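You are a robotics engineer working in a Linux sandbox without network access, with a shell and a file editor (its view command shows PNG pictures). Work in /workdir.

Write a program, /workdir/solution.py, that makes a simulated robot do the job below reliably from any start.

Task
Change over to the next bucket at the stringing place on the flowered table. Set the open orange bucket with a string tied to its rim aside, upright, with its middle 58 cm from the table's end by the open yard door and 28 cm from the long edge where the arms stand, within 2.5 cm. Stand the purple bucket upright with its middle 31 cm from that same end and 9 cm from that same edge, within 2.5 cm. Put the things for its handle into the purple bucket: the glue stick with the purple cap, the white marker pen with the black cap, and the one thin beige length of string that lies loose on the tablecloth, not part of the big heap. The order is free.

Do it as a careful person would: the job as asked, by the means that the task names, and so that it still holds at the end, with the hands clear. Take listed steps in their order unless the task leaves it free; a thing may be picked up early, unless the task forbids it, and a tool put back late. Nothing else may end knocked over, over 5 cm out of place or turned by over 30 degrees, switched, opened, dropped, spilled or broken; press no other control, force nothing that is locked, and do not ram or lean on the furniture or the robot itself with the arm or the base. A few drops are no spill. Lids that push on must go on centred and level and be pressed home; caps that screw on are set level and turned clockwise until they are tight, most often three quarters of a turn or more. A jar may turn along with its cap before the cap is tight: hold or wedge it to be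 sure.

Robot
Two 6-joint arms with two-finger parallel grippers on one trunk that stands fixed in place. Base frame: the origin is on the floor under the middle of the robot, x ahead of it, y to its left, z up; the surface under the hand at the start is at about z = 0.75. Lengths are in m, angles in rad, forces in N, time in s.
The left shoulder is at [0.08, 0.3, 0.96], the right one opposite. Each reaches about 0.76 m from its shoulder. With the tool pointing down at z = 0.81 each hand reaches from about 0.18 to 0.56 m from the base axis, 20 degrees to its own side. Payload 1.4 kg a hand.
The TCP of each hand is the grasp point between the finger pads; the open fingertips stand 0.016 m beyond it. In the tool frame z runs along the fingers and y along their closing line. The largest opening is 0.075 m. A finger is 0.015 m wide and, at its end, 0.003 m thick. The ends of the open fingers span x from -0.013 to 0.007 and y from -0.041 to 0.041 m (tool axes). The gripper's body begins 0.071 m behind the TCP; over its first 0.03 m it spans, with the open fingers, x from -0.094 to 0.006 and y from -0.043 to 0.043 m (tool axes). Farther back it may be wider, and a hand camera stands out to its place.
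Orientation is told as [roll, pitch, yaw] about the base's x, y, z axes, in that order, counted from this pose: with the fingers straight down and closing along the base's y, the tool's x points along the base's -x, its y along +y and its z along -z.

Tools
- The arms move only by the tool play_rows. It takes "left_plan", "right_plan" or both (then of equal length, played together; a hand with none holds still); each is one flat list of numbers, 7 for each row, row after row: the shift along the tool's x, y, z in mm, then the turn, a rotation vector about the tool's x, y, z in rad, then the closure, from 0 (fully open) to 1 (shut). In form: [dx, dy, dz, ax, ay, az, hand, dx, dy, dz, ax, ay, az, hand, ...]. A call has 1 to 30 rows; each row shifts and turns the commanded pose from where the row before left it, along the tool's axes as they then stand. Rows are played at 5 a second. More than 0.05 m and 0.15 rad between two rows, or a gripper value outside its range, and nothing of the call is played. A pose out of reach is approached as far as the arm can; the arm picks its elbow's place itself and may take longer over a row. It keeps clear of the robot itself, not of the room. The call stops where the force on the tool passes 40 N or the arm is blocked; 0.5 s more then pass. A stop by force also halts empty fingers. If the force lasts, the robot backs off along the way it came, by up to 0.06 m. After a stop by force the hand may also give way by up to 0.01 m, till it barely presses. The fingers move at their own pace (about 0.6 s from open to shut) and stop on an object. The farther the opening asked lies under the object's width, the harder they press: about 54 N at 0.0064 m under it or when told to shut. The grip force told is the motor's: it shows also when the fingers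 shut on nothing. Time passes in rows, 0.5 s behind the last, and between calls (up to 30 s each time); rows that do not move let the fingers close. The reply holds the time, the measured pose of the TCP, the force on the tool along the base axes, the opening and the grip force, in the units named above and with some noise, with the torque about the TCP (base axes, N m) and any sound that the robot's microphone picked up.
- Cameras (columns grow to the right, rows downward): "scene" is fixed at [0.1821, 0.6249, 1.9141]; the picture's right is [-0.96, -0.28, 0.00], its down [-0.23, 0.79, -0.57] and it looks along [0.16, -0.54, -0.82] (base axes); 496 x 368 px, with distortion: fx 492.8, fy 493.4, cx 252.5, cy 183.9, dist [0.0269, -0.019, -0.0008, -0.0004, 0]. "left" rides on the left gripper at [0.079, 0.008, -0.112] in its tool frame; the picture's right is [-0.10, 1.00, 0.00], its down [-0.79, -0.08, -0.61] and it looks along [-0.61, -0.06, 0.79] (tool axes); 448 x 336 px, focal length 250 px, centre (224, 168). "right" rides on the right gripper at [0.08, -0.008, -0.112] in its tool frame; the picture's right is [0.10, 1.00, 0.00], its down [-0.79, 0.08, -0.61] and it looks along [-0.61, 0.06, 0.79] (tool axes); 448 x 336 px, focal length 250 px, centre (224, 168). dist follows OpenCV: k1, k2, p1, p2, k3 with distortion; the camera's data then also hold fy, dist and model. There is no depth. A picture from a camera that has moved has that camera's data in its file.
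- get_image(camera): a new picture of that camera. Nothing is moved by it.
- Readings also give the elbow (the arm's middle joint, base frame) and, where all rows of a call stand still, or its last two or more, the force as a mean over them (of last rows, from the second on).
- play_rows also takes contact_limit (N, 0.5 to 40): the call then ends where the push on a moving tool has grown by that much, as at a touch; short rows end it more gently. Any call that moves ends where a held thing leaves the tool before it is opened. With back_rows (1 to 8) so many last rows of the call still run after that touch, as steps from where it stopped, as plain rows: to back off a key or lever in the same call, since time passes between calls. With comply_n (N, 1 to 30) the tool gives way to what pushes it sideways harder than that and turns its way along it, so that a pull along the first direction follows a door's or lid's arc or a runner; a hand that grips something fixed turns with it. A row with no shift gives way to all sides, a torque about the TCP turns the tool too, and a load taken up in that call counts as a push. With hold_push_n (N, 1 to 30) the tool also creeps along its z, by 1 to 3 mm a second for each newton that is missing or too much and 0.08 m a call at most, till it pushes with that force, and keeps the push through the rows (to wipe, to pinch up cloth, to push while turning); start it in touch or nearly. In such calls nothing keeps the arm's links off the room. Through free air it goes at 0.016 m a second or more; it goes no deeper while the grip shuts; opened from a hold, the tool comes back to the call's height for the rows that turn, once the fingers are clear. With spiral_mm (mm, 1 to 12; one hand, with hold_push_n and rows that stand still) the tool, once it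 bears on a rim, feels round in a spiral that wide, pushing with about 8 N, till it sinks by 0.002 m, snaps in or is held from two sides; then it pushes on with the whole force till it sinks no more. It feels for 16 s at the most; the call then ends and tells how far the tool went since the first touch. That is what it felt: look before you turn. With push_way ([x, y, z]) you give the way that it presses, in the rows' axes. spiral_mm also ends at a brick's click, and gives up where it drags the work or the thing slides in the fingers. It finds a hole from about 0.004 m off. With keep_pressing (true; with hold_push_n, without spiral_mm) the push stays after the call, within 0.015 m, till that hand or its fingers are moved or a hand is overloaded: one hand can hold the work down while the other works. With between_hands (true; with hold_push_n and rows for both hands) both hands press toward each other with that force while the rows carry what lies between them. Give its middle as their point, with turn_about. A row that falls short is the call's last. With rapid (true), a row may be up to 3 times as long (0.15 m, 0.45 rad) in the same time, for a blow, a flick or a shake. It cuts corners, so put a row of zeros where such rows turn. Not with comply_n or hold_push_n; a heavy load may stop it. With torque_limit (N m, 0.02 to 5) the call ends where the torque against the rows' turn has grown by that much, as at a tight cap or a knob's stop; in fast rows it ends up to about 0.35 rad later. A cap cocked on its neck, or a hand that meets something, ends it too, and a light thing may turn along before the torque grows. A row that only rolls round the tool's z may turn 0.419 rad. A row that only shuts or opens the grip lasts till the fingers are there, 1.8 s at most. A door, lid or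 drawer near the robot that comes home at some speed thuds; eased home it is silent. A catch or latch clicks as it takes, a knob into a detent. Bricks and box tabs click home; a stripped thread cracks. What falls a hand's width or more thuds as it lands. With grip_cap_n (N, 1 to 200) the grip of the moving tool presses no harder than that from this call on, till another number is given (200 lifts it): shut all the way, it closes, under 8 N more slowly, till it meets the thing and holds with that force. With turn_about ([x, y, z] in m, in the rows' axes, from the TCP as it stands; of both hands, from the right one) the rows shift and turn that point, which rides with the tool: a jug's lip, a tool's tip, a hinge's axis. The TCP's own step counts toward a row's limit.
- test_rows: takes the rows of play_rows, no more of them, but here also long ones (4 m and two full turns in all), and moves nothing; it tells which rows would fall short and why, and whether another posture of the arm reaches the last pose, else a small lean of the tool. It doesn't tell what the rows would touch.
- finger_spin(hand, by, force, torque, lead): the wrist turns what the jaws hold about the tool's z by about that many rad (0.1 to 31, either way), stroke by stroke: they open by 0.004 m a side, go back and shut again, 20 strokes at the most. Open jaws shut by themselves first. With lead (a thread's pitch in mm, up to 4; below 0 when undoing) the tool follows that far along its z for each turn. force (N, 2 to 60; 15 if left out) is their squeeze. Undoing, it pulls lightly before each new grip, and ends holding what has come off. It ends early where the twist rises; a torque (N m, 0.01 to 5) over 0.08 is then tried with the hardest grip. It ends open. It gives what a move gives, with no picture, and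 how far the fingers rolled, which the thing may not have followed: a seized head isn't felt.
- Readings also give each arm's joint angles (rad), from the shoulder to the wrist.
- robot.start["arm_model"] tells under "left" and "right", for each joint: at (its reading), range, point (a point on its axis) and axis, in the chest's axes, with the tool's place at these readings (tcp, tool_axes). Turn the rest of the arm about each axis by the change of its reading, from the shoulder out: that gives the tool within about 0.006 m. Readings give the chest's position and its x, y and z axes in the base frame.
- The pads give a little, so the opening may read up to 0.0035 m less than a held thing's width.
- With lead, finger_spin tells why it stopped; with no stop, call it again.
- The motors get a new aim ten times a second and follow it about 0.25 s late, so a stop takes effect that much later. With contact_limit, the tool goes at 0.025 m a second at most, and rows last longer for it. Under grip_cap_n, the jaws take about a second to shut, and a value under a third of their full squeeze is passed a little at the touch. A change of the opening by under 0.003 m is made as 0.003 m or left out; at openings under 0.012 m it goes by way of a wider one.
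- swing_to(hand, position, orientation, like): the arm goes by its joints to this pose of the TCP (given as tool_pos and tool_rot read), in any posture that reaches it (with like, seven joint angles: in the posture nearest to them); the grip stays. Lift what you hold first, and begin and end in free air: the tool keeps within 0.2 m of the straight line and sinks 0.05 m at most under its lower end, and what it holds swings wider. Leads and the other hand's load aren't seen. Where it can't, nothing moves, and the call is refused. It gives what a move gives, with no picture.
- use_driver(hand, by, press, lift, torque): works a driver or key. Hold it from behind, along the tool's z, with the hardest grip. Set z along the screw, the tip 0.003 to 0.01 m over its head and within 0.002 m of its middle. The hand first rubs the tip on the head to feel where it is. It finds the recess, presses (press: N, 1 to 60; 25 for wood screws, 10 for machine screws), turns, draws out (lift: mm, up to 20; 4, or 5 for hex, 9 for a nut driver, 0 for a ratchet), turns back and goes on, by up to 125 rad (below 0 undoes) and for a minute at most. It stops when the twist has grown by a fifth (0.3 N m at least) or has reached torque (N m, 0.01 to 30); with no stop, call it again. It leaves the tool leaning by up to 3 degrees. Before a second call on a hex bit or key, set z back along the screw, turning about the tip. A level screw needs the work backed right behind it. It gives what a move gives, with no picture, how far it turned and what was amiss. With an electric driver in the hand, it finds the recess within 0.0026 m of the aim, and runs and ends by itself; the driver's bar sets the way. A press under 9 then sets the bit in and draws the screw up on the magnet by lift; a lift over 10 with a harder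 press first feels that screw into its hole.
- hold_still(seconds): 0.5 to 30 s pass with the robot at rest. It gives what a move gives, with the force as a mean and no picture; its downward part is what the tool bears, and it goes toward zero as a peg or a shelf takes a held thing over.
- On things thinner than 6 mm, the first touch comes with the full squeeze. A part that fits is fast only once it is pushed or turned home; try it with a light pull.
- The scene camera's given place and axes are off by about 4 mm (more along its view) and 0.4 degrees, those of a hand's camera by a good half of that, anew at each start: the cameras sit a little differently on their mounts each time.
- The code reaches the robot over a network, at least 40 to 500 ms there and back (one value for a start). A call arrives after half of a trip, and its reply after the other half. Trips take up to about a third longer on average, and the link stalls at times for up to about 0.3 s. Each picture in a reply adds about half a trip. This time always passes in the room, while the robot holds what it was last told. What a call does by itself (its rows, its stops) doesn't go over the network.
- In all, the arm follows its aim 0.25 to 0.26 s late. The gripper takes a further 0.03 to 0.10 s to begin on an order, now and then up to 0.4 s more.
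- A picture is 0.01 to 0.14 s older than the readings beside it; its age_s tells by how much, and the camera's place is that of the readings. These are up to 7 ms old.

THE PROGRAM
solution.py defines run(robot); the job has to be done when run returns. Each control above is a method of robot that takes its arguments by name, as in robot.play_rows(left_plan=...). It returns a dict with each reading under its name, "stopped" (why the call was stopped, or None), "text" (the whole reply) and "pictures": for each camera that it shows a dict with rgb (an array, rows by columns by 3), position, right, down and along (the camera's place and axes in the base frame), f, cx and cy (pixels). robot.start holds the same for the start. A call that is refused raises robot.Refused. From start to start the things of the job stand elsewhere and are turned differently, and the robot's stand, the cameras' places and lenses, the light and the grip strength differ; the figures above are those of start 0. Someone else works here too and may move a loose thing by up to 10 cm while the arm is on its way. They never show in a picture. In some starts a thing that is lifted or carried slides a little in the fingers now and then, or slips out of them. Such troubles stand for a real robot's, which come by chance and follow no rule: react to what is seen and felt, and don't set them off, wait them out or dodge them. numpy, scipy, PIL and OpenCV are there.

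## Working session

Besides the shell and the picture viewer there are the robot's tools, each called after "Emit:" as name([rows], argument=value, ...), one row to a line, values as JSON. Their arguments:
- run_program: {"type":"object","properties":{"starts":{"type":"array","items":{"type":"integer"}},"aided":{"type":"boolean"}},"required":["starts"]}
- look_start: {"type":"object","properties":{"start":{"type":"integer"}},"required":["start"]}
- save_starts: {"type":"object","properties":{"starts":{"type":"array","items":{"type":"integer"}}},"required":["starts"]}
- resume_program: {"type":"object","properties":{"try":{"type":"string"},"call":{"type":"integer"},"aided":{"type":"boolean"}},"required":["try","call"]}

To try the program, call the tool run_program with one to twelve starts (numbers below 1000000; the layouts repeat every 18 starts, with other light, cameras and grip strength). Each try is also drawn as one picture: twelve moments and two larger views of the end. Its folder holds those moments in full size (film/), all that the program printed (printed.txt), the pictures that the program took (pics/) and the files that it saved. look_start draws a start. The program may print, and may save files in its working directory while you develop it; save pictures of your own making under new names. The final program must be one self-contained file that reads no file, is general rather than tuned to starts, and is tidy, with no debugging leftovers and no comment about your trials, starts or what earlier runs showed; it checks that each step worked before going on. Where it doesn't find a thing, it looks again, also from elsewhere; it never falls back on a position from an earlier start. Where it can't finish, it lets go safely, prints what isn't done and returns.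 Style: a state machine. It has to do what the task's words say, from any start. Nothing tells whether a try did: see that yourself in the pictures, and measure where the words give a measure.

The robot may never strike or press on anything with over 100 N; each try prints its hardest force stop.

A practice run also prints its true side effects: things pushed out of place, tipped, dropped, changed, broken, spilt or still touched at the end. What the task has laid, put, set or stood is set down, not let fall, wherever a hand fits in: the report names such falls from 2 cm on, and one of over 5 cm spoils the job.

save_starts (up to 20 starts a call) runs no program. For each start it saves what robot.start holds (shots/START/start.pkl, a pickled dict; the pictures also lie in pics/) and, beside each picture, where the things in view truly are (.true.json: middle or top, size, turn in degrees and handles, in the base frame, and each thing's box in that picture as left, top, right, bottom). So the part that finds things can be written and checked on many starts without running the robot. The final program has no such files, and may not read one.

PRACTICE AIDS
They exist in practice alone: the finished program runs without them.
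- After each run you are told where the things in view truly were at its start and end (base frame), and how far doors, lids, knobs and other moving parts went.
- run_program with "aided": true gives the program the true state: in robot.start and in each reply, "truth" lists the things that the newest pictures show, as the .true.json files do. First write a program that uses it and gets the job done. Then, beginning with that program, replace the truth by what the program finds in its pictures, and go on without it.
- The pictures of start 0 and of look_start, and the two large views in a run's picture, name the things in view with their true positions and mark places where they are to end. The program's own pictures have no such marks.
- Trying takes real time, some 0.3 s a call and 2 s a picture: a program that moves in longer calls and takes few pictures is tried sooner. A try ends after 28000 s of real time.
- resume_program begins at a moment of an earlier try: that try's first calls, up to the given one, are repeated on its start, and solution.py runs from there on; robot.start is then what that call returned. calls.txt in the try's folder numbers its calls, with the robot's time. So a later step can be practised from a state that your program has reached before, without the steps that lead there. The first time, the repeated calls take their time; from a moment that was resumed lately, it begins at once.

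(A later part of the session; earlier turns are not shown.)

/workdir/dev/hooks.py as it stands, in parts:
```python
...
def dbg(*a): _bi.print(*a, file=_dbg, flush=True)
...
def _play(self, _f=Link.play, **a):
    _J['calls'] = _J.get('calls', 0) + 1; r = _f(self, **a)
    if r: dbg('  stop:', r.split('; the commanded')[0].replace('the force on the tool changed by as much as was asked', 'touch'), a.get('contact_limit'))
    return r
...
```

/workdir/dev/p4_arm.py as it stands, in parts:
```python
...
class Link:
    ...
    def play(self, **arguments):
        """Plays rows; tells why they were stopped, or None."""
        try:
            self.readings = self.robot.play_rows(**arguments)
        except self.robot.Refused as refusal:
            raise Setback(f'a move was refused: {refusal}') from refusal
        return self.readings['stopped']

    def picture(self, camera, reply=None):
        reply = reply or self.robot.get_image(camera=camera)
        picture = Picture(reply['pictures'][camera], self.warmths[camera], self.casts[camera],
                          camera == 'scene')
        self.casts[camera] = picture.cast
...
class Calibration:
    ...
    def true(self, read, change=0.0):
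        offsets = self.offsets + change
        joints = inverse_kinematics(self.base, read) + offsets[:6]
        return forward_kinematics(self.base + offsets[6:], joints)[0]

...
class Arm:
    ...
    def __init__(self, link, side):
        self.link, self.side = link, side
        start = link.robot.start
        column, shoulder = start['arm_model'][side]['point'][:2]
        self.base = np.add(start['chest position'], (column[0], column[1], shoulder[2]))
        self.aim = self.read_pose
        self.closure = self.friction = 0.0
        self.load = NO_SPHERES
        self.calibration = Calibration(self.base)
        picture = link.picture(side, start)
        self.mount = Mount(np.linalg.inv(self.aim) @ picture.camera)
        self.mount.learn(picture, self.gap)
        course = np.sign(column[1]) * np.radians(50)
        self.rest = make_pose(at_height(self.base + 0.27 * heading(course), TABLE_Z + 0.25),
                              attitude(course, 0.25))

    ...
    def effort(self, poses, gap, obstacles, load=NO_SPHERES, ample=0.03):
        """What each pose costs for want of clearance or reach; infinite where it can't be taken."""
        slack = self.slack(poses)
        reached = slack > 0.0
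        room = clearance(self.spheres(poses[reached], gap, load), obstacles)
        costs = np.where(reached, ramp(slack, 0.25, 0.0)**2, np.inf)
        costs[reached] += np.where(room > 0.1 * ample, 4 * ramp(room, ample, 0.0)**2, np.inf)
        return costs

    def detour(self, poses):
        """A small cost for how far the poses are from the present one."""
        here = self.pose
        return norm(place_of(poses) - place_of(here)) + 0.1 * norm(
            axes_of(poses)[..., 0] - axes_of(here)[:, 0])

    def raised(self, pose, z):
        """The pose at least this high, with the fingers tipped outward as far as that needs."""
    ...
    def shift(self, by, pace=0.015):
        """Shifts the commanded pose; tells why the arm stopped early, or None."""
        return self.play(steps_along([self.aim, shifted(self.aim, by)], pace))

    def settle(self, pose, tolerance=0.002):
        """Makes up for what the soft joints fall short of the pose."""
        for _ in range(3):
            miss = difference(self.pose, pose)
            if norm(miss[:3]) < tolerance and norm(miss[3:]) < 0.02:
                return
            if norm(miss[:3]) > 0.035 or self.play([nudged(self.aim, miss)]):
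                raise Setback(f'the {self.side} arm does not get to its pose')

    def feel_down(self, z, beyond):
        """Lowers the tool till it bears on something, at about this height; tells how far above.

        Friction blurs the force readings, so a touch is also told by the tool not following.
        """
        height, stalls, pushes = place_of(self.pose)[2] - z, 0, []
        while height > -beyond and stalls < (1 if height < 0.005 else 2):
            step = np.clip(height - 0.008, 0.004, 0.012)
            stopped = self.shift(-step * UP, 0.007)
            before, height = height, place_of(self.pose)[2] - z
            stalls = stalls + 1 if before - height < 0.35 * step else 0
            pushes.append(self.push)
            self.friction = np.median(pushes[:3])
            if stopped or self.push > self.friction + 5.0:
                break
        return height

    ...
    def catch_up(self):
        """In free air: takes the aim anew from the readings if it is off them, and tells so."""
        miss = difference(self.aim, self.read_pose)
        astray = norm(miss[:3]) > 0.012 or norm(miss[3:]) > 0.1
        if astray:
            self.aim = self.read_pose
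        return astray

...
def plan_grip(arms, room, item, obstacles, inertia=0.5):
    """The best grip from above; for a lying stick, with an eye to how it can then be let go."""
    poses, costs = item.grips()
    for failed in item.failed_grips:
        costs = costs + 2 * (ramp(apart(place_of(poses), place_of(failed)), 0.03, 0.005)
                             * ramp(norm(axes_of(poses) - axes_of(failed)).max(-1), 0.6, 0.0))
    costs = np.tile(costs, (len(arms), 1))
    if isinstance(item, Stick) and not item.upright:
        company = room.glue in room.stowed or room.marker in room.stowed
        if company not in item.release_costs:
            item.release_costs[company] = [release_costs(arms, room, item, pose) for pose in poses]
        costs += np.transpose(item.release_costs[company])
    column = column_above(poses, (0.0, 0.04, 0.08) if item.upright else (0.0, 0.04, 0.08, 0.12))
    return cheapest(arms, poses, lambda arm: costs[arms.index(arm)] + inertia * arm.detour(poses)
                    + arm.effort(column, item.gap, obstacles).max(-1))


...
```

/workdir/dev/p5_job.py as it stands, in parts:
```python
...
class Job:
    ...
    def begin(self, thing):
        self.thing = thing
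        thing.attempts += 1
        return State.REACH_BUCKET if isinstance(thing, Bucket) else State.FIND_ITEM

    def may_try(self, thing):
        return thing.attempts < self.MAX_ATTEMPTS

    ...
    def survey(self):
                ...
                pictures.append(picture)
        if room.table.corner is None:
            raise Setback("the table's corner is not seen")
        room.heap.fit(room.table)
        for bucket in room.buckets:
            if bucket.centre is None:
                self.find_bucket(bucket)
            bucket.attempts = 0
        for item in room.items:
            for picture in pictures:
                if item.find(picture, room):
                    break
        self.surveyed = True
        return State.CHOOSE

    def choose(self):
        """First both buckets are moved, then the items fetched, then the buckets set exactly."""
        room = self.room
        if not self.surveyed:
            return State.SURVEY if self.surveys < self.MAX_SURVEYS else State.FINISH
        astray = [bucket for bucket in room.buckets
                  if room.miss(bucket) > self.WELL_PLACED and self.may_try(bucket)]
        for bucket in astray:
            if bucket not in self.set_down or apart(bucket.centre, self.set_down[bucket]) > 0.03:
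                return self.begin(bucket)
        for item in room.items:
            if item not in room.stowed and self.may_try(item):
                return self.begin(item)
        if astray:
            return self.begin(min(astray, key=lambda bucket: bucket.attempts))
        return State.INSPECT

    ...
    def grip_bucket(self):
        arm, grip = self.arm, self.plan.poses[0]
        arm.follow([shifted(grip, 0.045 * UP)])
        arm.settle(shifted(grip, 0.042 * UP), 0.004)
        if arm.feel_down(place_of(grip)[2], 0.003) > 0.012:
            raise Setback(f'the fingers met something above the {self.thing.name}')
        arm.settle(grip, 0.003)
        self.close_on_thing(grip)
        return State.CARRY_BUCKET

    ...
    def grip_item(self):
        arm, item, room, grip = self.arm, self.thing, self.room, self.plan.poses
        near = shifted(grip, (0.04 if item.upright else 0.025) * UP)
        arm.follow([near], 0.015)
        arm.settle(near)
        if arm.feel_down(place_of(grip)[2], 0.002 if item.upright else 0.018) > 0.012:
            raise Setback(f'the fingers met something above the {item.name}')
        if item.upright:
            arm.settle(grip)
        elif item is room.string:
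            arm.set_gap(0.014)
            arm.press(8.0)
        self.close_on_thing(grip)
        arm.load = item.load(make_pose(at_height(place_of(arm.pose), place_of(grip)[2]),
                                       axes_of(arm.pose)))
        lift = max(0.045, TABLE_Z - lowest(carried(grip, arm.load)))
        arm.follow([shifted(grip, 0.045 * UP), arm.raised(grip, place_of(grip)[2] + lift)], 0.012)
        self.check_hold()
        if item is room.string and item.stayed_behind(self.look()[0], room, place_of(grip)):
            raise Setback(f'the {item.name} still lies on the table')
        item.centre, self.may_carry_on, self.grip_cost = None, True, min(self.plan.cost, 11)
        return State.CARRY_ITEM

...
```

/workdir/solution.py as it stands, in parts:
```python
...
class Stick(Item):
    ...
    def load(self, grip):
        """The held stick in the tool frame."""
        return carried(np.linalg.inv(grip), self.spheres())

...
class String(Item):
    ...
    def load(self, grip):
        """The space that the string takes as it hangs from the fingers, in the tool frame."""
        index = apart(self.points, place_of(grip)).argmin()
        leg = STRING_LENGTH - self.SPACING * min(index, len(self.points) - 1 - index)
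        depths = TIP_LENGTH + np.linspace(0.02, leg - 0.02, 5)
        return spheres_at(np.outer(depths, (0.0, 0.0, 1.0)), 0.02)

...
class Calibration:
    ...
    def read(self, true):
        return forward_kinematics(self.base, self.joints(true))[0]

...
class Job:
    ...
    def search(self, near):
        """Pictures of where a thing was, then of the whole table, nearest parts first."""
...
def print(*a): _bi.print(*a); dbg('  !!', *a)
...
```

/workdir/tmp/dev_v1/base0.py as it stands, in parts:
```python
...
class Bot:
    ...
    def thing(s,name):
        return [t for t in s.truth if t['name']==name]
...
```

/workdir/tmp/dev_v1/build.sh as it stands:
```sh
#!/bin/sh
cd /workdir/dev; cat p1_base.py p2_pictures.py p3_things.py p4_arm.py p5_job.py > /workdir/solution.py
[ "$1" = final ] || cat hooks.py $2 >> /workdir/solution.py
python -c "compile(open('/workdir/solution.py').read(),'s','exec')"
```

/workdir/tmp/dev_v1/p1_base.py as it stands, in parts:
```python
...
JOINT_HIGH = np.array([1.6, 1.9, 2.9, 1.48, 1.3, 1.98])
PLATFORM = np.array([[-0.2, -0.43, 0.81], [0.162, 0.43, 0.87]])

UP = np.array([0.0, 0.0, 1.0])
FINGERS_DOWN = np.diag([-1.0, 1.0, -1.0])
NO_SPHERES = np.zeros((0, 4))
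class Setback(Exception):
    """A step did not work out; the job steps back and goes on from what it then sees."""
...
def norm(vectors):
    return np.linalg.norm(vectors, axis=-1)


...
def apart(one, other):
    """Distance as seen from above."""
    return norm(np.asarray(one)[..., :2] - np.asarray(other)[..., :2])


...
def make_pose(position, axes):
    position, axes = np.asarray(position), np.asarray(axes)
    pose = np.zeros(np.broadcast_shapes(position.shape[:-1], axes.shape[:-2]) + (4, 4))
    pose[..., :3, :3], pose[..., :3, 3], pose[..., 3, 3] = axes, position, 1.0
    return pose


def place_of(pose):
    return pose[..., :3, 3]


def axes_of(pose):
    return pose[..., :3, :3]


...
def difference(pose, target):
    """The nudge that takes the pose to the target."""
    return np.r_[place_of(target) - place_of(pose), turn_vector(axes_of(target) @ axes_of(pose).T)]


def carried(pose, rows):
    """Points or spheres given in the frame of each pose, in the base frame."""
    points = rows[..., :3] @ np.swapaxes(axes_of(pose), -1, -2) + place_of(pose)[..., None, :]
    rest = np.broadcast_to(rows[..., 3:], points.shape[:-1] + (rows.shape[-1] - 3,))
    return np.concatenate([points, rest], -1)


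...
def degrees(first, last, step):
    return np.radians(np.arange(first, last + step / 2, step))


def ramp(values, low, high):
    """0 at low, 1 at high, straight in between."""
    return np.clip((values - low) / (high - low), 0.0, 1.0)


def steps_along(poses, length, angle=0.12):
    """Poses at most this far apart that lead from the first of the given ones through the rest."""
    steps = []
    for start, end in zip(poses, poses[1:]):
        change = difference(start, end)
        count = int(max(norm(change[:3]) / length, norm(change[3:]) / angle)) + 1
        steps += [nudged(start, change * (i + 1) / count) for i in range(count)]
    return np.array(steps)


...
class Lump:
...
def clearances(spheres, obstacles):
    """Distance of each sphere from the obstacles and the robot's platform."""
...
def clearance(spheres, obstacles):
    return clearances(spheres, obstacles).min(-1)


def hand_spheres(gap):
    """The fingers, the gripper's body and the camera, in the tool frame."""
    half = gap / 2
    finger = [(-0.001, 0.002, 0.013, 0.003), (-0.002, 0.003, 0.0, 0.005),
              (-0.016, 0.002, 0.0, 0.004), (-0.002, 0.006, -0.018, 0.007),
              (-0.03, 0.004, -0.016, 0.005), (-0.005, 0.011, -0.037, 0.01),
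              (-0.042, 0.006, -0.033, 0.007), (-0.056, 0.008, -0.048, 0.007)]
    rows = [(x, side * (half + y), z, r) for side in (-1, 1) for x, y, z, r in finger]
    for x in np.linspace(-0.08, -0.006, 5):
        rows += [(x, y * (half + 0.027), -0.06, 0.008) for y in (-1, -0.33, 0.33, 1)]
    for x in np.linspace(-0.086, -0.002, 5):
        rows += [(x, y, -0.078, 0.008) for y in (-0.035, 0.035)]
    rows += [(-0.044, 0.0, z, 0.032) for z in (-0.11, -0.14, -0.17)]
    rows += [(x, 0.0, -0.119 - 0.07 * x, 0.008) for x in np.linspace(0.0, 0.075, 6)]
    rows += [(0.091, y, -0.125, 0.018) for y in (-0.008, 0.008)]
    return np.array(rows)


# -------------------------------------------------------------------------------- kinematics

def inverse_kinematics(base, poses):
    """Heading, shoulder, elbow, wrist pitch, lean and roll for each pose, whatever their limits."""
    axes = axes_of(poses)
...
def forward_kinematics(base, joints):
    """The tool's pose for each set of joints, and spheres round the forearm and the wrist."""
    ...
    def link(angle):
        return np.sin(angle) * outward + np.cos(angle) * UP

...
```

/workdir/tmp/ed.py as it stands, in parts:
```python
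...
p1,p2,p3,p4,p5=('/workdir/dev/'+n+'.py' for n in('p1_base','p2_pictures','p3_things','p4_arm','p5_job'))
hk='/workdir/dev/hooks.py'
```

Emit:
run_program(starts=[752], aided=true)

```text
start 752: the program ran to its end; ended at 83 s after 464 calls; force stops 0; side effects: none; picture: runs/058_start752/film.png
truly, at the start (base frame, m): paper bucket with a string middle [0.365, 0.01, 0.826], turned -66.0 degrees; work table top [0.55, -0.19, 0.75], turned -90.0 degrees; paper bucket middle [0.54, 0.05, 0.825], turned -90.0 degrees; glue stick middle [0.299, -0.176, 0.798], turned -173.0 degrees; marker pen middle [0.32, -0.13, 0.759], turned 0.0 degrees; stray string middle [0.337, 0.321, 0.751]; bundle string middle [0.395, -0.285, 0.78]; bundle string middle [0.397, -0.283, 0.78]; bundle string middle [0.397, -0.285, 0.779]; bundle string middle [0.398, -0.276, 0.78]; bundle string middle [0.405, -0.274, 0.781]; string offcut middle [0.451, -0.31, 0.791]; bundle string middle [0.401, -0.277, 0.779]; bundle string middle [0.393, -0.277, 0.779]; bundle string middle [0.401, -0.273, 0.78]; bundle string middle [0.391, -0.282, 0.778]
truly, at the end (base frame, m): paper bucket with a string middle [0.365, 0.01, 0.826], turned -66.0 degrees; work table top [0.55, -0.19, 0.75], turned -90.0 degrees; paper bucket middle [0.54, 0.05, 0.825], turned -90.0 degrees; glue stick middle [0.299, -0.176, 0.798], turned -173.0 degrees; marker pen middle [0.32, -0.13, 0.759], turned 0.0 degrees; stray string middle [0.337, 0.321, 0.751]; string offcut middle [0.312, -0.403, 0.782]; long loose string middle [0.402, -0.414, 0.803]; string heap middle [0.404, -0.412, 0.773]; string offcut middle [0.326, -0.313, 0.766]; tumbler middle [0.34, -0.73, 0.796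], turned -90.0 degrees; bundle string middle [0.395, -0.285, 0.78]; bundle string middle [0.391, -0.282, 0.778]; bundle string middle [0.397, -0.285, 0.779]; bundle string middle [0.397, -0.283, 0.78]; bundle string middle [0.393, -0.277, 0.779]
.75], 'size': [1.22, 0.56], 'yaw': -90.0}, {'name': 'paper bucket', 'centre': [0.54, 0.05, 0.825], 'size': [0.171, 0.171, 0.149], 'yaw': -90.0, 'tilt': 0, 'foot_top_z': [0.75, 0.899]}, {'name': 'glue stick', 'centre': [0.299, -0.176, 0.798], 'size': [0.025, 0.024, 0.097], 'yaw': -173.0, 'tilt': 0, 'foot_top_z': [0.75, 0.847]}, {'name': 'marker pen', 'centre': [0.32, -0.13, 0.759], 'size': [0.135, 0.02, 0.018], 'yaw': 0.0, 'tilt': 0, 'foot_top_z': [0.75, 0.768]}, {'name': 'stray string', 'centre': [0.337, 0.321, 0.751], 'corners': [[0.432, 0.316, 0.751], [0.268, 0.383, 0.751], [0.279, 0.35, 0.751], [0.432, 0.316, 0.751]], 'top_z': 0.751}, {'name': 'string offcut', 'centre': [0.312, -0.403, 0.782], 'corners': [[0.374, -0.487, 0.796], [0.306, -0.3, 0.752], [0.3, -0.313, 0.751], [0.374, -0.487, 0.796]], 'top_z': 0.799}, {'name': 'long loose string', 'centre': [0.402, -0.414, 0.803], 'corners': [[0.482, -0.438, 0.79], [0.376, -0.366, 0.81], [0.358, -0.404, 0.805], [0.421, -0.469, 0.799]], 'top_z': 0.81}, {'name': 'string heap', 'centre': [0.404, -0.412, 0.773], 'corners': [[0.512, -0.507, 0.77], [0.487, -0.279, 0.773], [0.314, -0.3, 0.75], [0.332, -0.539, 0.767]], 'top_z': 0.816}, {'name': 'string offcut', 'centre': [0.326, -0.313, 0.766], 'corners': [[0.38, -0.214, 0.751], [0.38, -0.214, 0.751], [0.316, -0.426, 0.803], [0.316, -0.426, 0.803]], 'top_z': 0.803}, {'name': 'bundle string', 'centre': [0.395, -0.285, 0.78], 'corners': [[0.458, -0.404, 0.799], [0.379, -0.159, 0.753], [0.379, -0.159, 0.753], [0.458, -0.404, 0.799]], 'top_z':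 0.811}, {'name': 'bundle string', 'centre': [0.391, -0.282, 0.778], 'corners': [[0.452, -0.402, 0.799], [0.373, -0.158, 0.751], [0.373, -0.158, 0.751], [0.452, -0.402, 0.799]], 'top_z': 0.811}, {'name': 'bundle string', 'centre': [0.397, -0.285, 0.779], 'corners': [[0.461, -0.401, 0.8], [0.384, -0.162, 0.751], [0.384, -0.162, 0.751], [0.461, -0.401, 0.8]], 'top_z': 0.81}, {'name': 'bundle string', 'centre': [0.397, -0.283, 0.78], 'corners': [[0.459, -0.396, 0.802], [0.386, -0.159, 0.753], [0.386, -0.159, 0.753], [0.459, -0.396, 0.802]], 'top_z': 0.811}, {'name': 'bundle string', 'centre': [0.393, -0.277, 0.779], 'corners': [[0.45, -0.398, 0.803], [0.374, -0.157, 0.753], [0.374, -0.157, 0.753], [0.45, -0.398, 0.803]], 'top_z': 0.814}, {'name': 'bundle string', 'centre': [0.398, -0.276, 0.78], 'corners': [[0.46, -0.395, 0.805], [0.377, -0.152, 0.752], [0.377, -0.152, 0.752], [0.46, -0.395, 0.805]], 'top_z': 0.813}], 'pictures': {}}
```

```bash
cd /workdir && cp tmp/final_v4.py solution.py && cat > tmp/tr.py <<'P'
exec(open('dev/p1_base.py').read())
import pickle,re,collections,sys
out=pickle.load(open('runs/058_start752/tr.pkl','rb'))
C=collections.Counter(); data=[]
H=hand_spheres(0.037)
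def sph(base,poses):
    links=forward_kinematics(base,inverse_kinematics(base,poses))[1]
    return np.concatenate([carried(poses,H),links],-2)
for side,base,poses,r in out:
    t=r['text'].split('\ntruth')[0]
    m=re.search(r'\(row (\d+): ([^;)]*)',t)
    C[(m[2] if m else t[:80], tuple(k for k in r if k not in('truth','pictures','text','stopped')))]+=1
    row=int(m[1]) if m else None
    data.append((side,base,poses,row,m[2] if m else None,t))
if __name__=='__main__':
  for k,v in C.most_common(): print(v,k)
  res=collections.defaultdict(list); free=[]
  for side,base,poses,row,why,t in data:
    c=clearances(sph(base,poses),[])
    if row is None: free.append(c[-1].min()); continue
    if row<=len(poses)-26: continue
    if 'body' in why:
        i=c[row].argmin(); res[i].append((c[row].min(),c[row-1].min()))
  for i in sorted(res):
    a=np.array(res[i]); print(i,(H[i].round(3) if i<len(H) else 'link%d'%(i-len(H))),len(a),'at stop',np.percentile(a[:,0]*1000,[0,25,50,75,100]).round(),'before',np.percentile(a[:,1]*1000,[0,50,100]).round())
  print('free',len(free),np.percentile(np.array(free)*1000,[0,5,25,50,100]).round())
P
python tmp/tr.py
```

```text
258 ('every row is in reach', ('every row is in reach',))
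104 ("the arm would meet the robot's body", ('right hand would fall short',))
98 ("the arm would meet the robot's body", ('left hand would fall short',))
0 [-0.001 -0.02   0.013  0.003] 2 at stop [36. 42. 48. 54. 60.] before [39. 52. 64.]
3 [-0.002 -0.024 -0.018  0.007] 2 at stop [ 7.  8.  9.  9. 10.] before [10. 11. 13.]
4 [-0.03  -0.022 -0.016  0.005] 5 at stop [-3.  1.  3.  3. 13.] before [ 2.  5. 14.]
5 [-0.005 -0.03  -0.037  0.01 ] 5 at stop [ 2.  5. 10. 10. 15.] before [ 8. 11. 16.]
6 [-0.042 -0.024 -0.033  0.007] 3 at stop [-7. -5. -3.  2.  8.] before [-4.  5. 12.]
7 [-0.056 -0.026 -0.048  0.007] 3 at stop [-7. -6. -5. -0.  4.] before [-4. -4. 10.]
8 [-0.001  0.02   0.013  0.003] 2 at stop [66. 70. 74. 78. 82.] before [69. 77. 85.]
9 [-0.002  0.022  0.     0.005] 3 at stop [16. 19. 23. 50. 77.] before [18. 25. 80.]
10 [-0.016  0.02   0.     0.004] 1 at stop [10. 10. 10. 10. 10.] before [11. 11. 11.]
11 [-0.002  0.024 -0.018  0.007] 4 at stop [14. 15. 27. 51. 87.] before [17. 29. 91.]
12 [-0.03   0.022 -0.016  0.005] 6 at stop [-5. -1. 10. 11. 13.] before [-2. 13. 15.]
13 [-0.005  0.03  -0.037  0.01 ] 4 at stop [ 6.  8. 10. 10. 11.] before [12. 13. 15.]
14 [-0.042  0.024 -0.033  0.007] 2 at stop [-6. -6. -5. -4. -4.] before [-1.  2.  4.]
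15 [-0.056  0.026 -0.048  0.007] 3 at stop [-4. -4. -3. -0.  2.] before [3. 4. 8.]
16 [-0.08  -0.046 -0.06   0.008] 12 at stop [-8. -6. -4. -1.  7.] before [-4.  0.  8.]
18 [-0.08   0.015 -0.06   0.008] 1 at stop [-3. -3. -3. -3. -3.] before [5. 5. 5.]
19 [-0.08   0.046 -0.06   0.008] 18 at stop [-8. -6.  1.  6. 13.] before [-5.  7. 13.]
20 [-0.062 -0.046 -0.06   0.008] 4 at stop [-1.  1.  4.  6.  6.] before [ 7.  9. 10.]
23 [-0.062  0.046 -0.06   0.008] 2 at stop [3. 5. 6. 8. 9.] before [11. 12. 14.]
24 [-0.043 -0.046 -0.06   0.008] 1 at stop [7. 7. 7. 7. 7.] before [12. 12. 12.]
27 [-0.043  0.046 -0.06   0.008] 2 at stop [8. 8. 9. 9. 9.] before [14. 14. 14.]
28 [-0.025 -0.046 -0.06   0.008] 1 at stop [2. 2. 2. 2. 2.] before [5. 5. 5.]
31 [-0.025  0.046 -0.06   0.008] 2 at stop [ 7.  8. 10. 11. 13.] before [10. 14. 18.]
32 [-0.006 -0.046 -0.06   0.008] 12 at stop [-1.  6.  6.  8. 11.] before [ 3. 10. 13.]
35 [-0.006  0.046 -0.06   0.008] 8 at stop [ 3.  5.  7.  9. 13.] before [ 8. 10. 13.]
37 [-0.086  0.035 -0.078  0.008] 1 at stop [3. 3. 3. 3. 3.] before [3. 3. 3.]
55 [ 0.091 -0.008 -0.125  0.018] 69 at stop [-18. -18. -16. -14.   8.] before [-17.  -9.  11.]
56 [ 0.091  0.008 -0.125  0.018] 24 at stop [-18. -18. -16. -13.   2.] before [-18. -10.   2.]
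free 258 [-17.  -7.   6.  19.  40.]
```

```bash
cd /workdir && ls -d runs/0[45]*/ | while read d; do [ -f $d/dbg.txt ] && echo "$(basename $d) $(grep -c CATCHUP $d/dbg.txt) $(grep '^cu' $d/dbg.txt)"; done | awk '{printf "%s | ", $0} END {print ""}' | cut -c1-3000; grep -B6 CATCHUP runs/04[0-9]*/dbg.txt runs/05[0-2]*/dbg.txt | cut -c1-200 | tail -40; python - <<'P'
exec(open('/workdir/tmp/tr.py').read().replace("__name__=='__main__'","False"))
for side,base,poses,row,why,t in data:
    if row is None: continue
    c=clearances(sph(base,poses),[])
    if row<=len(poses)-26: print('early',side,row,len(poses),(place_of(poses[row])*1000).round()); continue
    if c[row].min()>0.0135: print(side,row,(place_of(poses[row])*1000).round(),round(c[row].min()*1000),np.degrees(inverse_kinematics(base,poses[row])).round(), t[:0])
P
```

```text
049_start735 0 cu (5, 0.9) | 050_start0 0 cu (8, 1.0) | 050_start49 0 cu (6, 0.9) | 050_start552 0 cu (6, 0.5) | 050_start572 0 cu (5, 0.6) | 050_start582 0 cu (8, 1.0) | 050_start60 0 cu (7, 1.0) | 050_start63 0 cu (6, 1.2) | 050_start735 0 cu (5, 1.0) | 051_start22 2 cu (16, 2.9) | 051_start706 1 cu (12, 1.4) | 051_start724 0 cu (9, 1.3) | 051_start726 1 cu (13, 0.4) | 052_start712 0 cu (8, 0.5) | 052_start714 0 cu (8, 1.0) | 052_start716 0 cu (11, 1.3) | 052_start720 1 cu (13, 0.8) | 052_start721 0 cu (9, 0.7) | 052_start724 1 cu (13, 1.6) | 055_start738 3 cu (128, 1.6) | 055_start752 13 cu (45, 3.0) | 058_start752 0  | 
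--
runs/051_start22/dbg.txt-   feel 0 at [387, 105, 843] 23/0.2 12/0.3 10/0.8 8/0.8 6/1.3 3/0.3 0/0.2 0/2.8
runs/051_start22/dbg.txt-   play 164 right off [4, 6, 17] 2.0 aim [386, 91, 822] [79.8, 17.7, 2.5] 
runs/051_start22/dbg.txt-   play 165 right off [4, 6, 18] 2.0 aim [386, 91, 821] [79.8, 17.7, 2.5] 
runs/051_start22/dbg.txt-   press 2.8 -> 4.7 friction 0.8 [388, 105, 843]
runs/051_start22/dbg.txt-   play 166 right off [5, 7, 17] 2.3 aim [386, 91, 821] [79.8, 17.7, 2.5] 
runs/051_start22/dbg.txt-CHECK_ITEM glue stick t 384.3
runs/051_start22/dbg.txt:   CATCHUP [4, 3, 15] 2.9
--
runs/051_start706/dbg.txt-   sees |    O[574,-126,750] P[383,140,750] S- M[368,-119,759] G[379,-158,798] cpu 3.0
runs/051_start706/dbg.txt-   plan 3.81 left ([334, -119, 766], [-1.5, 35.0, 0.0])
runs/051_start706/dbg.txt-GRIP_ITEM marker pen t 335.3
runs/051_start706/dbg.txt-   feel 1 at [336, -122, 767] 26/0.0 20/1.7 6/0.7 3/2.9 1/3.4 1/5.5
runs/051_start706/dbg.txt-   gap 0.0154
runs/051_start706/dbg.txt-CARRY_ITEM marker pen t 349.1
runs/051_start706/dbg.txt:   CATCHUP [-2, 5, -11] 1.4
--
runs/051_start726/dbg.txt-   sees op|   plan 1.04 right ([373, 83, 1017], [-16.1, 27.1, 15.6]) ([344, 89, 843], [-9.8, 20.0, 0.0])
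runs/051_start726/dbg.txt-   gap 0.0234
runs/051_start726/dbg.txt-STOW_ITEM glue stick t 434.2
runs/051_start726/dbg.txt-   feel -2 at [346, 91, 841] 24/-0.2 17/0.8 11/1.0 9/1.4 6/1.4 2/1.5 -2/1.3 -2/2.7
runs/051_start726/dbg.txt-   press 2.7 -> 4.6 friction 1.0 [346, 91, 841]
runs/051_start726/dbg.txt-CHECK_ITEM glue stick t 453.0
runs/051_start726/dbg.txt:   CATCHUP [1, 0, -13] 0.4
--
runs/052_start720/dbg.txt-   sees |    O[589,-239,750] P[403,29,750] S- M- G[381,-232,759] cpu 15.8
runs/052_start720/dbg.txt-   plan 4.49 right ([331, -232, 766], [0.0, 35.0, 0.0])
runs/052_start720/dbg.txt-GRIP_ITEM marker pen t 414.3
runs/052_start720/dbg.txt-   feel -1 at [333, -232, 765] 24/2.2 24/1.8 12/2.0 7/2.4 4/3.9 -1/4.6 -1/12.5
runs/052_start720/dbg.txt-   gap 0.0155
runs/052_start720/dbg.txt-CARRY_ITEM marker pen t 428.6
runs/052_start720/dbg.txt:   CATCHUP [2, -2, 13] 0.8
--
runs/052_start724/dbg.txt-   sees |    O[566,-136,750] P[381,131,750] S- M- G[349,-133,759] cpu 2.8
runs/052_start724/dbg.txt-   plan 9.35 left ([298, -133, 766], [180.0, -25.0, 0.0])
runs/052_start724/dbg.txt-GRIP_ITEM marker pen t 461.3
runs/052_start724/dbg.txt-   feel 5 at [298, -132, 771] 22/-0.2 15/2.7 10/0.8 6/3.1 6/4.3 5/4.8
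runs/052_start724/dbg.txt-   gap 0.0158
runs/052_start724/dbg.txt-CARRY_ITEM marker pen t 474.2
runs/052_start724/dbg.txt:   CATCHUP [-2, 6, -11] 1.6
left 13 [204. 404. 878.] 23 [ 47. -14. 140.  46. -11.  -4.] 
left 10 [248. 308. 902.] 87 [ 13. -23. 141.  46. -14.  10.] 
left 8 [237. 297. 918.] 82 [ -2. -28. 139.  51.   4. -11.] 
left 9 [223. 303. 910.] 66 [  1. -21. 137.  56.   0.  -0.] 
left 10 [220. 263. 910.] 60 [ -2. -26. 140.  53. -15.  16.] 
right 21 [ 207. -237.  822.] 15 [ 22.  -2. 146.  45. -13.  77.] 
right 12 [ 242. -251.  894.] 77 [ 15. -21. 141.  45.  -1.   5.] 
right 16 [ 204. -243.  862.] 14 [ 28. -19. 147.  47.   5. -44.] 
right 17 [203.  -9. 862.] 15 [ 64.  24. 102.  52.  -0.   1.] 
right 11 [ 200. -330.  894.] 36 [-10. -14. 137.  59.  -0.  -7.] 
right 14 [ 207. -241.  878.] 39 [ 30. -15. 141.  51. -13.  22.] 
right 16 [204.  44. 870.] 16 [ 58.   7. 132.   3.  26. -18.] 
```

```bash
cd /workdir && python - <<'P'
exec(open('/workdir/tmp/tr.py').read().replace("__name__=='__main__'","False"))
keep=np.r_[np.arange(49),len(H)+np.arange(4)]
print(len(H),H[46:50])
res=collections.defaultdict(list); free=[]
for side,base,poses,row,why,t in data:
    c=clearances(sph(base,poses),[])[:,keep]
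    if row is None: free.append(c[-1].min()); continue
    i=keep[c[row].argmin()]; res[i].append((c[row].min(),c[row-1].min()))
    if c[row].min()>0.0155: print(side,i,(place_of(poses[row])*1000).round(),round(c[row].min()*1000),'cam',round(clearance(sph(base,poses[row])[49:57],[])*1000),np.degrees(inverse_kinematics(base,poses[row])).round())
a=np.concatenate([v for v in res.values()]); print(np.percentile(a[:,0]*1000,[0,5,25,50,75,90,100]).round())
print('free',len(free),np.percentile(np.array(free)*1000,[0,5,25,50,100]).round())
for base,p,r in ((data[-1][1],[0.3176,-0.2235,0.8227],[0.056,-0.628,-0.108]),(data[0][1],[0.279,-0.1334,0.794],[0.052,0.269,-3.107])):
    P=make_pose(p,Rotation.from_euler('xyz',r).as_matrix()@FINGERS_DOWN); c=clearances(sph(base,P),[]); o=c.argsort()[:12]; print(o,(c[o]*1000).round(),np.degrees(inverse_kinematics(base,P)).round(), (c[57:]*1000).round())
P
```

```text
57 [[-0.044  0.    -0.11   0.032]
 [-0.044  0.    -0.14   0.032]
 [-0.044  0.    -0.17   0.032]
 [ 0.     0.    -0.119  0.008]]
left 44 [238.  33. 838.] 25 cam -17 [-67.   4. 141.   4.  30. -41.]
left 44 [282. -14. 822.] 65 cam -18 [-65.  28. 109.  30.  35. -54.]
left 44 [263. 436. 830.] 54 cam -18 [ 44. -14. 160.   1. -22.  30.]
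left 45 [248. 125. 774.] 56 cam -15 [-37.  11. 147.   5.   1. -45.]
left 9 [204. 404. 878.] 23 cam 100 [ 47. -14. 140.  46. -11.  -4.]
left 44 [260.  35. 814.] 39 cam -16 [-62.  17. 128.  17.  27. -36.]
left 45 [264. 111. 782.] 60 cam -18 [-48.  25. 123.  38.  23. -80.]
left 45 [275. 169. 774.] 66 cam -12 [-34.  14. 142.  18.  17. -69.]
left 45 [248. 177. 814.] 22 cam -17 [-43.  -9. 157.  15.  28. -73.]
left 45 [313. 272. 822.] 91 cam -12 [-20.  -6. 157.  -1.  28. -25.]
left 44 [293. 291. 790.] 85 cam -17 [  8.   2. 154.   4. -19.  19.]
left 44 [251.  26. 846.] 40 cam -18 [-64.   2. 144.  -3.  28. -43.]
left 44 [291. 223. 822.] 78 cam -16 [-30.  -8. 155.   5.  23. -21.]
left 45 [261. 274. 774.] 72 cam -16 [ -7.   4. 154.   7.   2.  -9.]
left 11 [248. 308. 902.] 87 cam 100 [ 13. -23. 141.  46. -14.  10.]
left 8 [237. 297. 918.] 82 cam 121 [ -2. -28. 139.  51.   4. -11.]
left 45 [264.  66. 846.] 42 cam -18 [ -65.   21.  116.   52.   44. -104.]
left 45 [281. 269. 806.] 74 cam -18 [-10. -11. 161.   1.   5. -10.]
left 45 [264. 366. 766.] 77 cam -16 [ 17.  11. 149.  10.  -2.  11.]
left 45 [230. 195. 774.] 23 cam -15 [-25.  -1. 161.   3.   4. -54.]
left 44 [260. -29. 774.] 63 cam -18 [-55.  31. 116.  13.  -1. -32.]
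left 45 [270.  79. 814.] 49 cam -18 [-57.  16. 128.  31.  33. -80.]
left 8 [223. 303. 910.] 66 cam 133 [  1. -21. 137.  56.   0.  -0.]
left 35 [269.  77. 830.] 44 cam -18 [ -60.   24.  114.   55.   38. -112.]
left 44 [ 227. -149.  782.] 27 cam -18 [-71.  52.  75.  44.  17. -59.]
left 44 [ 250. -158.  798.] 32 cam -18 [-69.  45.  85.  25.  11. -23.]
left 45 [251. -88. 830.] 32 cam -17 [-73.  42.  85.  54.  39. -91.]
left 44 [ 247. -150.  806.] 27 cam -17 [-70.  42.  90.  23.  14. -27.]
left 45 [311.  37. 830.] 90 cam -18 [-59.  24. 116.  28.  42. -60.]
left 0 [220. 263. 910.] 60 cam 114 [ -2. -26. 140.  53. -15.  16.]
left 44 [289.  25. 830.] 60 cam -18 [-56.   9. 140.  -8.  17. -20.]
left 45 [301. 424. 806.] 90 cam -18 [ 32.   0. 153.  -3. -12.  20.]
left 44 [308. 348. 798.] 102 cam -11 [ 20.   2. 152.   2. -18.  15.]
left 45 [251. 215. 798.] 33 cam -18 [-33.  -2. 153.  19.  25. -67.]
left 44 [266. -18. 822.] 47 cam -16 [-67.  26. 112.  28.  33. -49.]
left 44 [ 290. -102.  806.] 73 cam -18 [-65.  39.  95.  24.  22. -43.]
left 44 [240.  65. 790.] 19 cam -16 [-59.  16. 135.  12.  15. -13.]
left 35 [238. 325. 774.] 28 cam -12 [  9.   1. 157.  12.   8. -39.]
left 44 [293.  75. 814.] 69 cam -18 [-49.   8. 143.  -4.  14. -21.]
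left 44 [239. 371. 798.] 17 cam -10 [ 36.  -9. 160.  14. -29.  63.]
left 44 [249. -14. 814.] 28 cam -16 [-62.  17. 130.   3.  10. -17.]
left 44 [256.  42. 838.] 38 cam -18 [-58.  -0. 150. -12.  17. -30.]
left 44 [251. 208. 782.] 49 cam -17 [-26.   1. 156.   5.   4. -11.]
right 45 [267. -91. 830.] 39 cam -16 [ 56.   0. 147.   1. -24.  19.]
right 44 [241. -92. 814.] 21 cam -15 [ 59.  15. 129.  40. -31.  98.]
right 32 [ 251. -238.  766.] 46 cam -4 [ 24.  15. 144.  26. -22.  74.]
right 32 [ 232. -226.  822.] 19 cam -16 [ 42.  -2. 148.  37. -35.  79.]
right 44 [230. -84. 766.] 46 cam -13 [ 50.  29. 121.  37. -11.  68.]
right 9 [ 242. -251.  894.] 77 cam 102 [ 15. -21. 141.  45.  -1.   5.]
right 44 [263. -51. 774.] 64 cam -13 [ 47.  21. 133.  12.  -6.  66.]
right 32 [ 269. -338.  782.] 63 cam -9 [  0.   5. 152.  11. -22.  36.]
right 45 [259. -63. 806.] 28 cam -18 [ 55.   7. 146.  -6.  -9.  -3.]
right 35 [264.  59. 838.] 39 cam -18 [ 64.  17. 128.  -6. -12.  14.]
right 44 [ 270. -238.  774.] 72 cam -18 [ 24.  12. 144.  18. -20.  44.]
right 44 [228. -63. 766.] 45 cam -13 [ 52.  24. 129.  22.  -8.  56.]
right 45 [268. -27. 814.] 39 cam -18 [ 60.  15. 133.   4. -19.  15.]
right 44 [ 226. -184.  782.] 28 cam -12 [ 36.   2. 154.  13. -12.  47.]
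right 35 [252. 228. 814.] 40 cam -15 [70. 53. 70. 26. -8. 31.]
right 32 [256. -68. 830.] 31 cam -18 [ 63.  24. 115.  55. -38. 111.]
right 44 [300. -51. 806.] 71 cam -4 [ 55.  21. 123.  28. -32.  93.]
right 45 [ 277. -160.  798.] 72 cam -18 [ 28.   1. 153.  -1.   2.  18.]
right 44 [263.  32. 790.] 68 cam -15 [ 58.  27. 118.  15. -12.  58.]
right 44 [ 238. -262.  782.] 44 cam -13 [ 20.   3. 153.  17. -18.  34.]
right 32 [ 262. -119.  790.] 43 cam -9 [ 49.  19. 130.  37. -26. 102.]
right 44 [ 274. -180.  822.] 59 cam -17 [ 39.  -8. 155.   7. -25.  41.]
right 44 [ 293. -413.  798.] 67 cam -9 [-31.   0. 155.  -4.   5.  10.]
right 44 [ 294. -259.  774.] 98 cam -13 [ 11.   8. 151.   3.  -5.  14.]
right 0 [ 200. -330.  894.] 36 cam 134 [-10. -14. 137.  59.  -0.  -7.]
right 45 [ 308. -149.  798.] 95 cam -12 [ 35.   7. 146.  -1. -11.  21.]
right 44 [ 313. -133.  798.] 97 cam -10 [ 36.   8. 146.  -2. -16.  46.]
right 11 [ 207. -241.  878.] 39 cam 98 [ 30. -15. 141.  51. -13.  22.]
right 45 [263. 203. 838.] 40 cam -18 [ 74.  47.  78.  24. -29.  39.]
right 45 [ 269. -357.  838.] 51 cam -18 [-37. -10. 153.  23.  41. -57.]
right 45 [ 253. -220.  806.] 42 cam -18 [ 11.  -9. 159.   7.  20. -19.]
right 44 [278.  93. 782.] 70 cam -17 [ 61.  40.  96.  31. -16.  84.]
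right 45 [257. -55. 798.] 49 cam -16 [ 55.  15. 134.  13. -17.  41.]
right 45 [301. -58. 806.] 87 cam -18 [ 51.  16. 132.   7. -21.  39.]
right 45 [292. -20. 814.] 78 cam -15 [ 59.  25. 116.  25. -29.  44.]
right 44 [309.  93. 830.] 90 cam -18 [ 66.  41.  86.  40. -37.  69.]
right 44 [ 266. -193.  822.] 49 cam -14 [ 39.  -9. 155.  12. -27.  48.]
right 9 [204.  44. 870.] 16 cam 24 [ 58.   7. 132.   3.  26. -18.]
right 44 [ 223. -444.  766.] 44 cam -13 [-41.  13. 146.  12.   2. -11.]
right 45 [ 216. -342.  774.] 25 cam -14 [-21.   5. 154.  20.  16. -44.]
[ -8.  -6.   3.  11.  43.  71. 102.]
free 258 [  5.  15.  30.  53. 141.]
[55 56 54 53 52 51 50 49 44 45 47 46] [-10.  -9.  16.  31.  46.  61.  75.  90. 102. 107. 110. 111.] [ 21.  -7. 155.  -3. -12.  22.] [223. 137. 132. 161.]
[36 37 16 17 18 46 19 38 39 47 20 21] [ 5.  6. 15. 16. 16. 17. 17. 25. 26. 28. 33. 33.] [-73.  48.  84.  41.  14. 106.] [166. 103.  47.  55.]
```

```bash
cd /workdir && python - <<'P'
exec(open('/workdir/tmp/tr.py').read().replace("__name__=='__main__'","False"))
for n in (55,57):
  stop=[];free=[]
  for side,base,poses,row,why,t in data:
    c=clearance(carried(poses,H[:n]),[])
    free+=list(c[-26:row] if row else c[-26:])
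    if row and clearance(sph(base,poses[row])[49:57],[])<0.06: stop.append(c[row])
  free=np.array(free)
  print(n,np.sort(np.array(stop)*1000)[-12:].round(),np.percentile(np.array(stop)*1000,[50,75,90]).round(),[(m,(free<m/1000).sum()) for m in (3,10,15,20)],len(free))
P
```

```text
55 [13. 13. 14. 15. 15. 16. 16. 16. 17. 18. 21. 23.] [ 3.  7. 13.] [(3, np.int64(33)), (10, np.int64(189)), (15, np.int64(474)), (20, np.int64(846))] 10363
57 [ 9.  9.  9. 10. 10. 10. 10. 11. 11. 13. 15. 16.] [-15.  -3.   8.] [(3, np.int64(438)), (10, np.int64(743)), (15, np.int64(1079)), (20, np.int64(1494))] 10363
```

```bash
cd /workdir && python - <<'P'
def sub(f,a,b):
    s=open(f).read(); assert s.count(a)==1,(f,a,s.count(a)); open(f,'w').write(s.replace(a,b))
sub('dev/p1_base.py',"""PLATFORM = np.array([[-0.2, -0.43, 0.81], [0.162, 0.43, 0.87]])
""","""PLATFORM = np.array([[-0.2, -0.43, 0.81], [0.162, 0.43, 0.87]])
PLATFORM_MARGIN = 0.017
""")
sub('dev/p1_base.py',"""def steps_along(poses,""",'''def likeness(poses, pose):
    """1 where poses are as this one but for their height, down to 0 where they clearly differ."""
    return (ramp(apart(place_of(poses), place_of(pose)), 0.03, 0.005)
            * ramp(norm(axes_of(poses) - axes_of(pose)).max(-1), 0.6, 0.0))


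def steps_along(poses,''')
sub('dev/p1_base.py','''def hand_spheres(gap):
    """The fingers, the gripper's body and the camera, in the tool frame."""''','''def gripper_spheres(gap):
    """The fingers, the gripper's body and the camera's bracket, in the tool frame."""''')
sub('dev/p1_base.py','''    rows += [(0.091, y, -0.125, 0.018) for y in (-0.008, 0.008)]
    return np.array(rows)
''','''    return np.array(rows)


def hand_spheres(gap):
    """The gripper with its camera."""
    return np.r_[gripper_spheres(gap), [(0.091, y, -0.125, 0.018) for y in (-0.008, 0.008)]]
''')
f='dev/p4_arm.py'
sub(f,'''        return self.readings['stopped']
''','''        return self.readings['stopped']

    @property
    def fell_short(self):
        return 'out of reach' in self.readings['text']
''')
sub(f,'''        self.load = NO_SPHERES
        self.calibration''','''        self.load = NO_SPHERES
        self.barred = []
        self.calibration''')
sub(f,'''        costs[reached] += np.where(room > 0.1 * ample, 4 * ramp(room, ample, 0.0)**2, np.inf)
        return costs
''','''        costs[reached] += np.where(room > 0.1 * ample, 4 * ramp(room, ample, 0.0)**2, np.inf)
        clear = np.isfinite(costs)
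        costs[clear] += np.where(self.is_allowed(poses[clear], gap), 0.0, np.inf)
        return costs + 6 * sum(likeness(poses, pose) for pose in self.barred)

    def is_allowed(self, poses, gap):
        """The robot keeps the gripper, where it reads it to be, a margin off its platform."""
        spheres = carried(self.calibration.read(poses), gripper_spheres(gap))
        return clearance(spheres, []) > PLATFORM_MARGIN
''')
sub(f,'''        for _ in range(3):
            miss = difference(self.pose, pose)
''','''        for _ in range(3):
            self.check_reach()
            miss = difference(self.pose, pose)
''')
sub(f,'''            stopped = self.shift(-step * UP, 0.007)
''','''            stopped = self.shift(-step * UP, 0.007)
            self.check_reach()
''')
sub(f,'''    def settle(self, pose''','''    def check_reach(self):
        """If the last move fell well short of its aim, that pose is shunned from now on."""
        aim = self.calibration.true(self.aim)
        if self.link.fell_short and self.catch_up():
            self.barred.append(aim)
            raise Setback(f'the robot does not let the {self.side} arm go there')

    def settle(self, pose''')
sub(f,'''    for failed in item.failed_grips:
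        costs = costs + 2 * (ramp(apart(place_of(poses), place_of(failed)), 0.03, 0.005)
                             * ramp(norm(axes_of(poses) - axes_of(failed)).max(-1), 0.6, 0.0))
''','''    costs = costs + 2 * sum(likeness(poses, pose) for pose in item.failed_grips)
''')
f='dev/p5_job.py'
sub(f,'''0.018) > 0.012:
            raise Setback(f'the fingers met something above the {item.name}')''','''0.018) > 0.012:
            item.failed_grips.append(grip)
            raise Setback(f'the fingers did not get down to the {item.name}')''')
sub(f,"the fingers met something above the {self.thing.name}","the fingers did not get down to the {self.thing.name}")
sub(f,'''        for item in room.items:
            if item not in room.stowed and self.may_try(item):
                return self.begin(item)
''','''        wanted = [item for item in room.items if item not in room.stowed and self.may_try(item)]
        if wanted:
            return self.begin(min(wanted, key=lambda item: item.attempts >= self.MAX_ATTEMPTS // 2))
''')
sub(f,'''        """First both buckets are moved, then the items fetched, then the buckets set exactly."""''','''        """First both buckets are moved, then the items fetched, then the buckets set exactly.

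        An item that keeps failing waits till the others are out of its way.
        """''')
s=open('dev/hooks.py').read()
s=s.replace("    if r: dbg('  stop:'","    if self.fell_short: dbg('  SHORT', [l for l in self.readings['text'].split('\\n') if 'out of reach' in l][0][:220])\n    if r: dbg('  stop:'")
open('dev/hooks.py','w').write(s)
P
sh dev/build.sh dev; grep -n "hand_spheres\|gripper_spheres" solution.py; python - <<'P'
import pickle,glob
s=pickle.load(open(sorted(glob.glob('/workdir/shots/*/start.pkl'))[0],'rb')); print('text' in s, type(s.get('text')))
P
```

```text
258:def gripper_spheres(gap):
275:def hand_spheres(gap):
277:    return np.r_[gripper_spheres(gap), [(0.091, y, -0.125, 0.018) for y in (-0.008, 0.008)]]
1317:        return np.concatenate([carried(poses, np.r_[hand_spheres(gap), load]), links], -2)
1332:        spheres = carried(self.calibration.read(poses), gripper_spheres(gap))
1508:    spare = clearance(carried(poses, np.r_[hand_spheres(0.03), slimmed(load)]), [bucket])
True <class 'str'>
```

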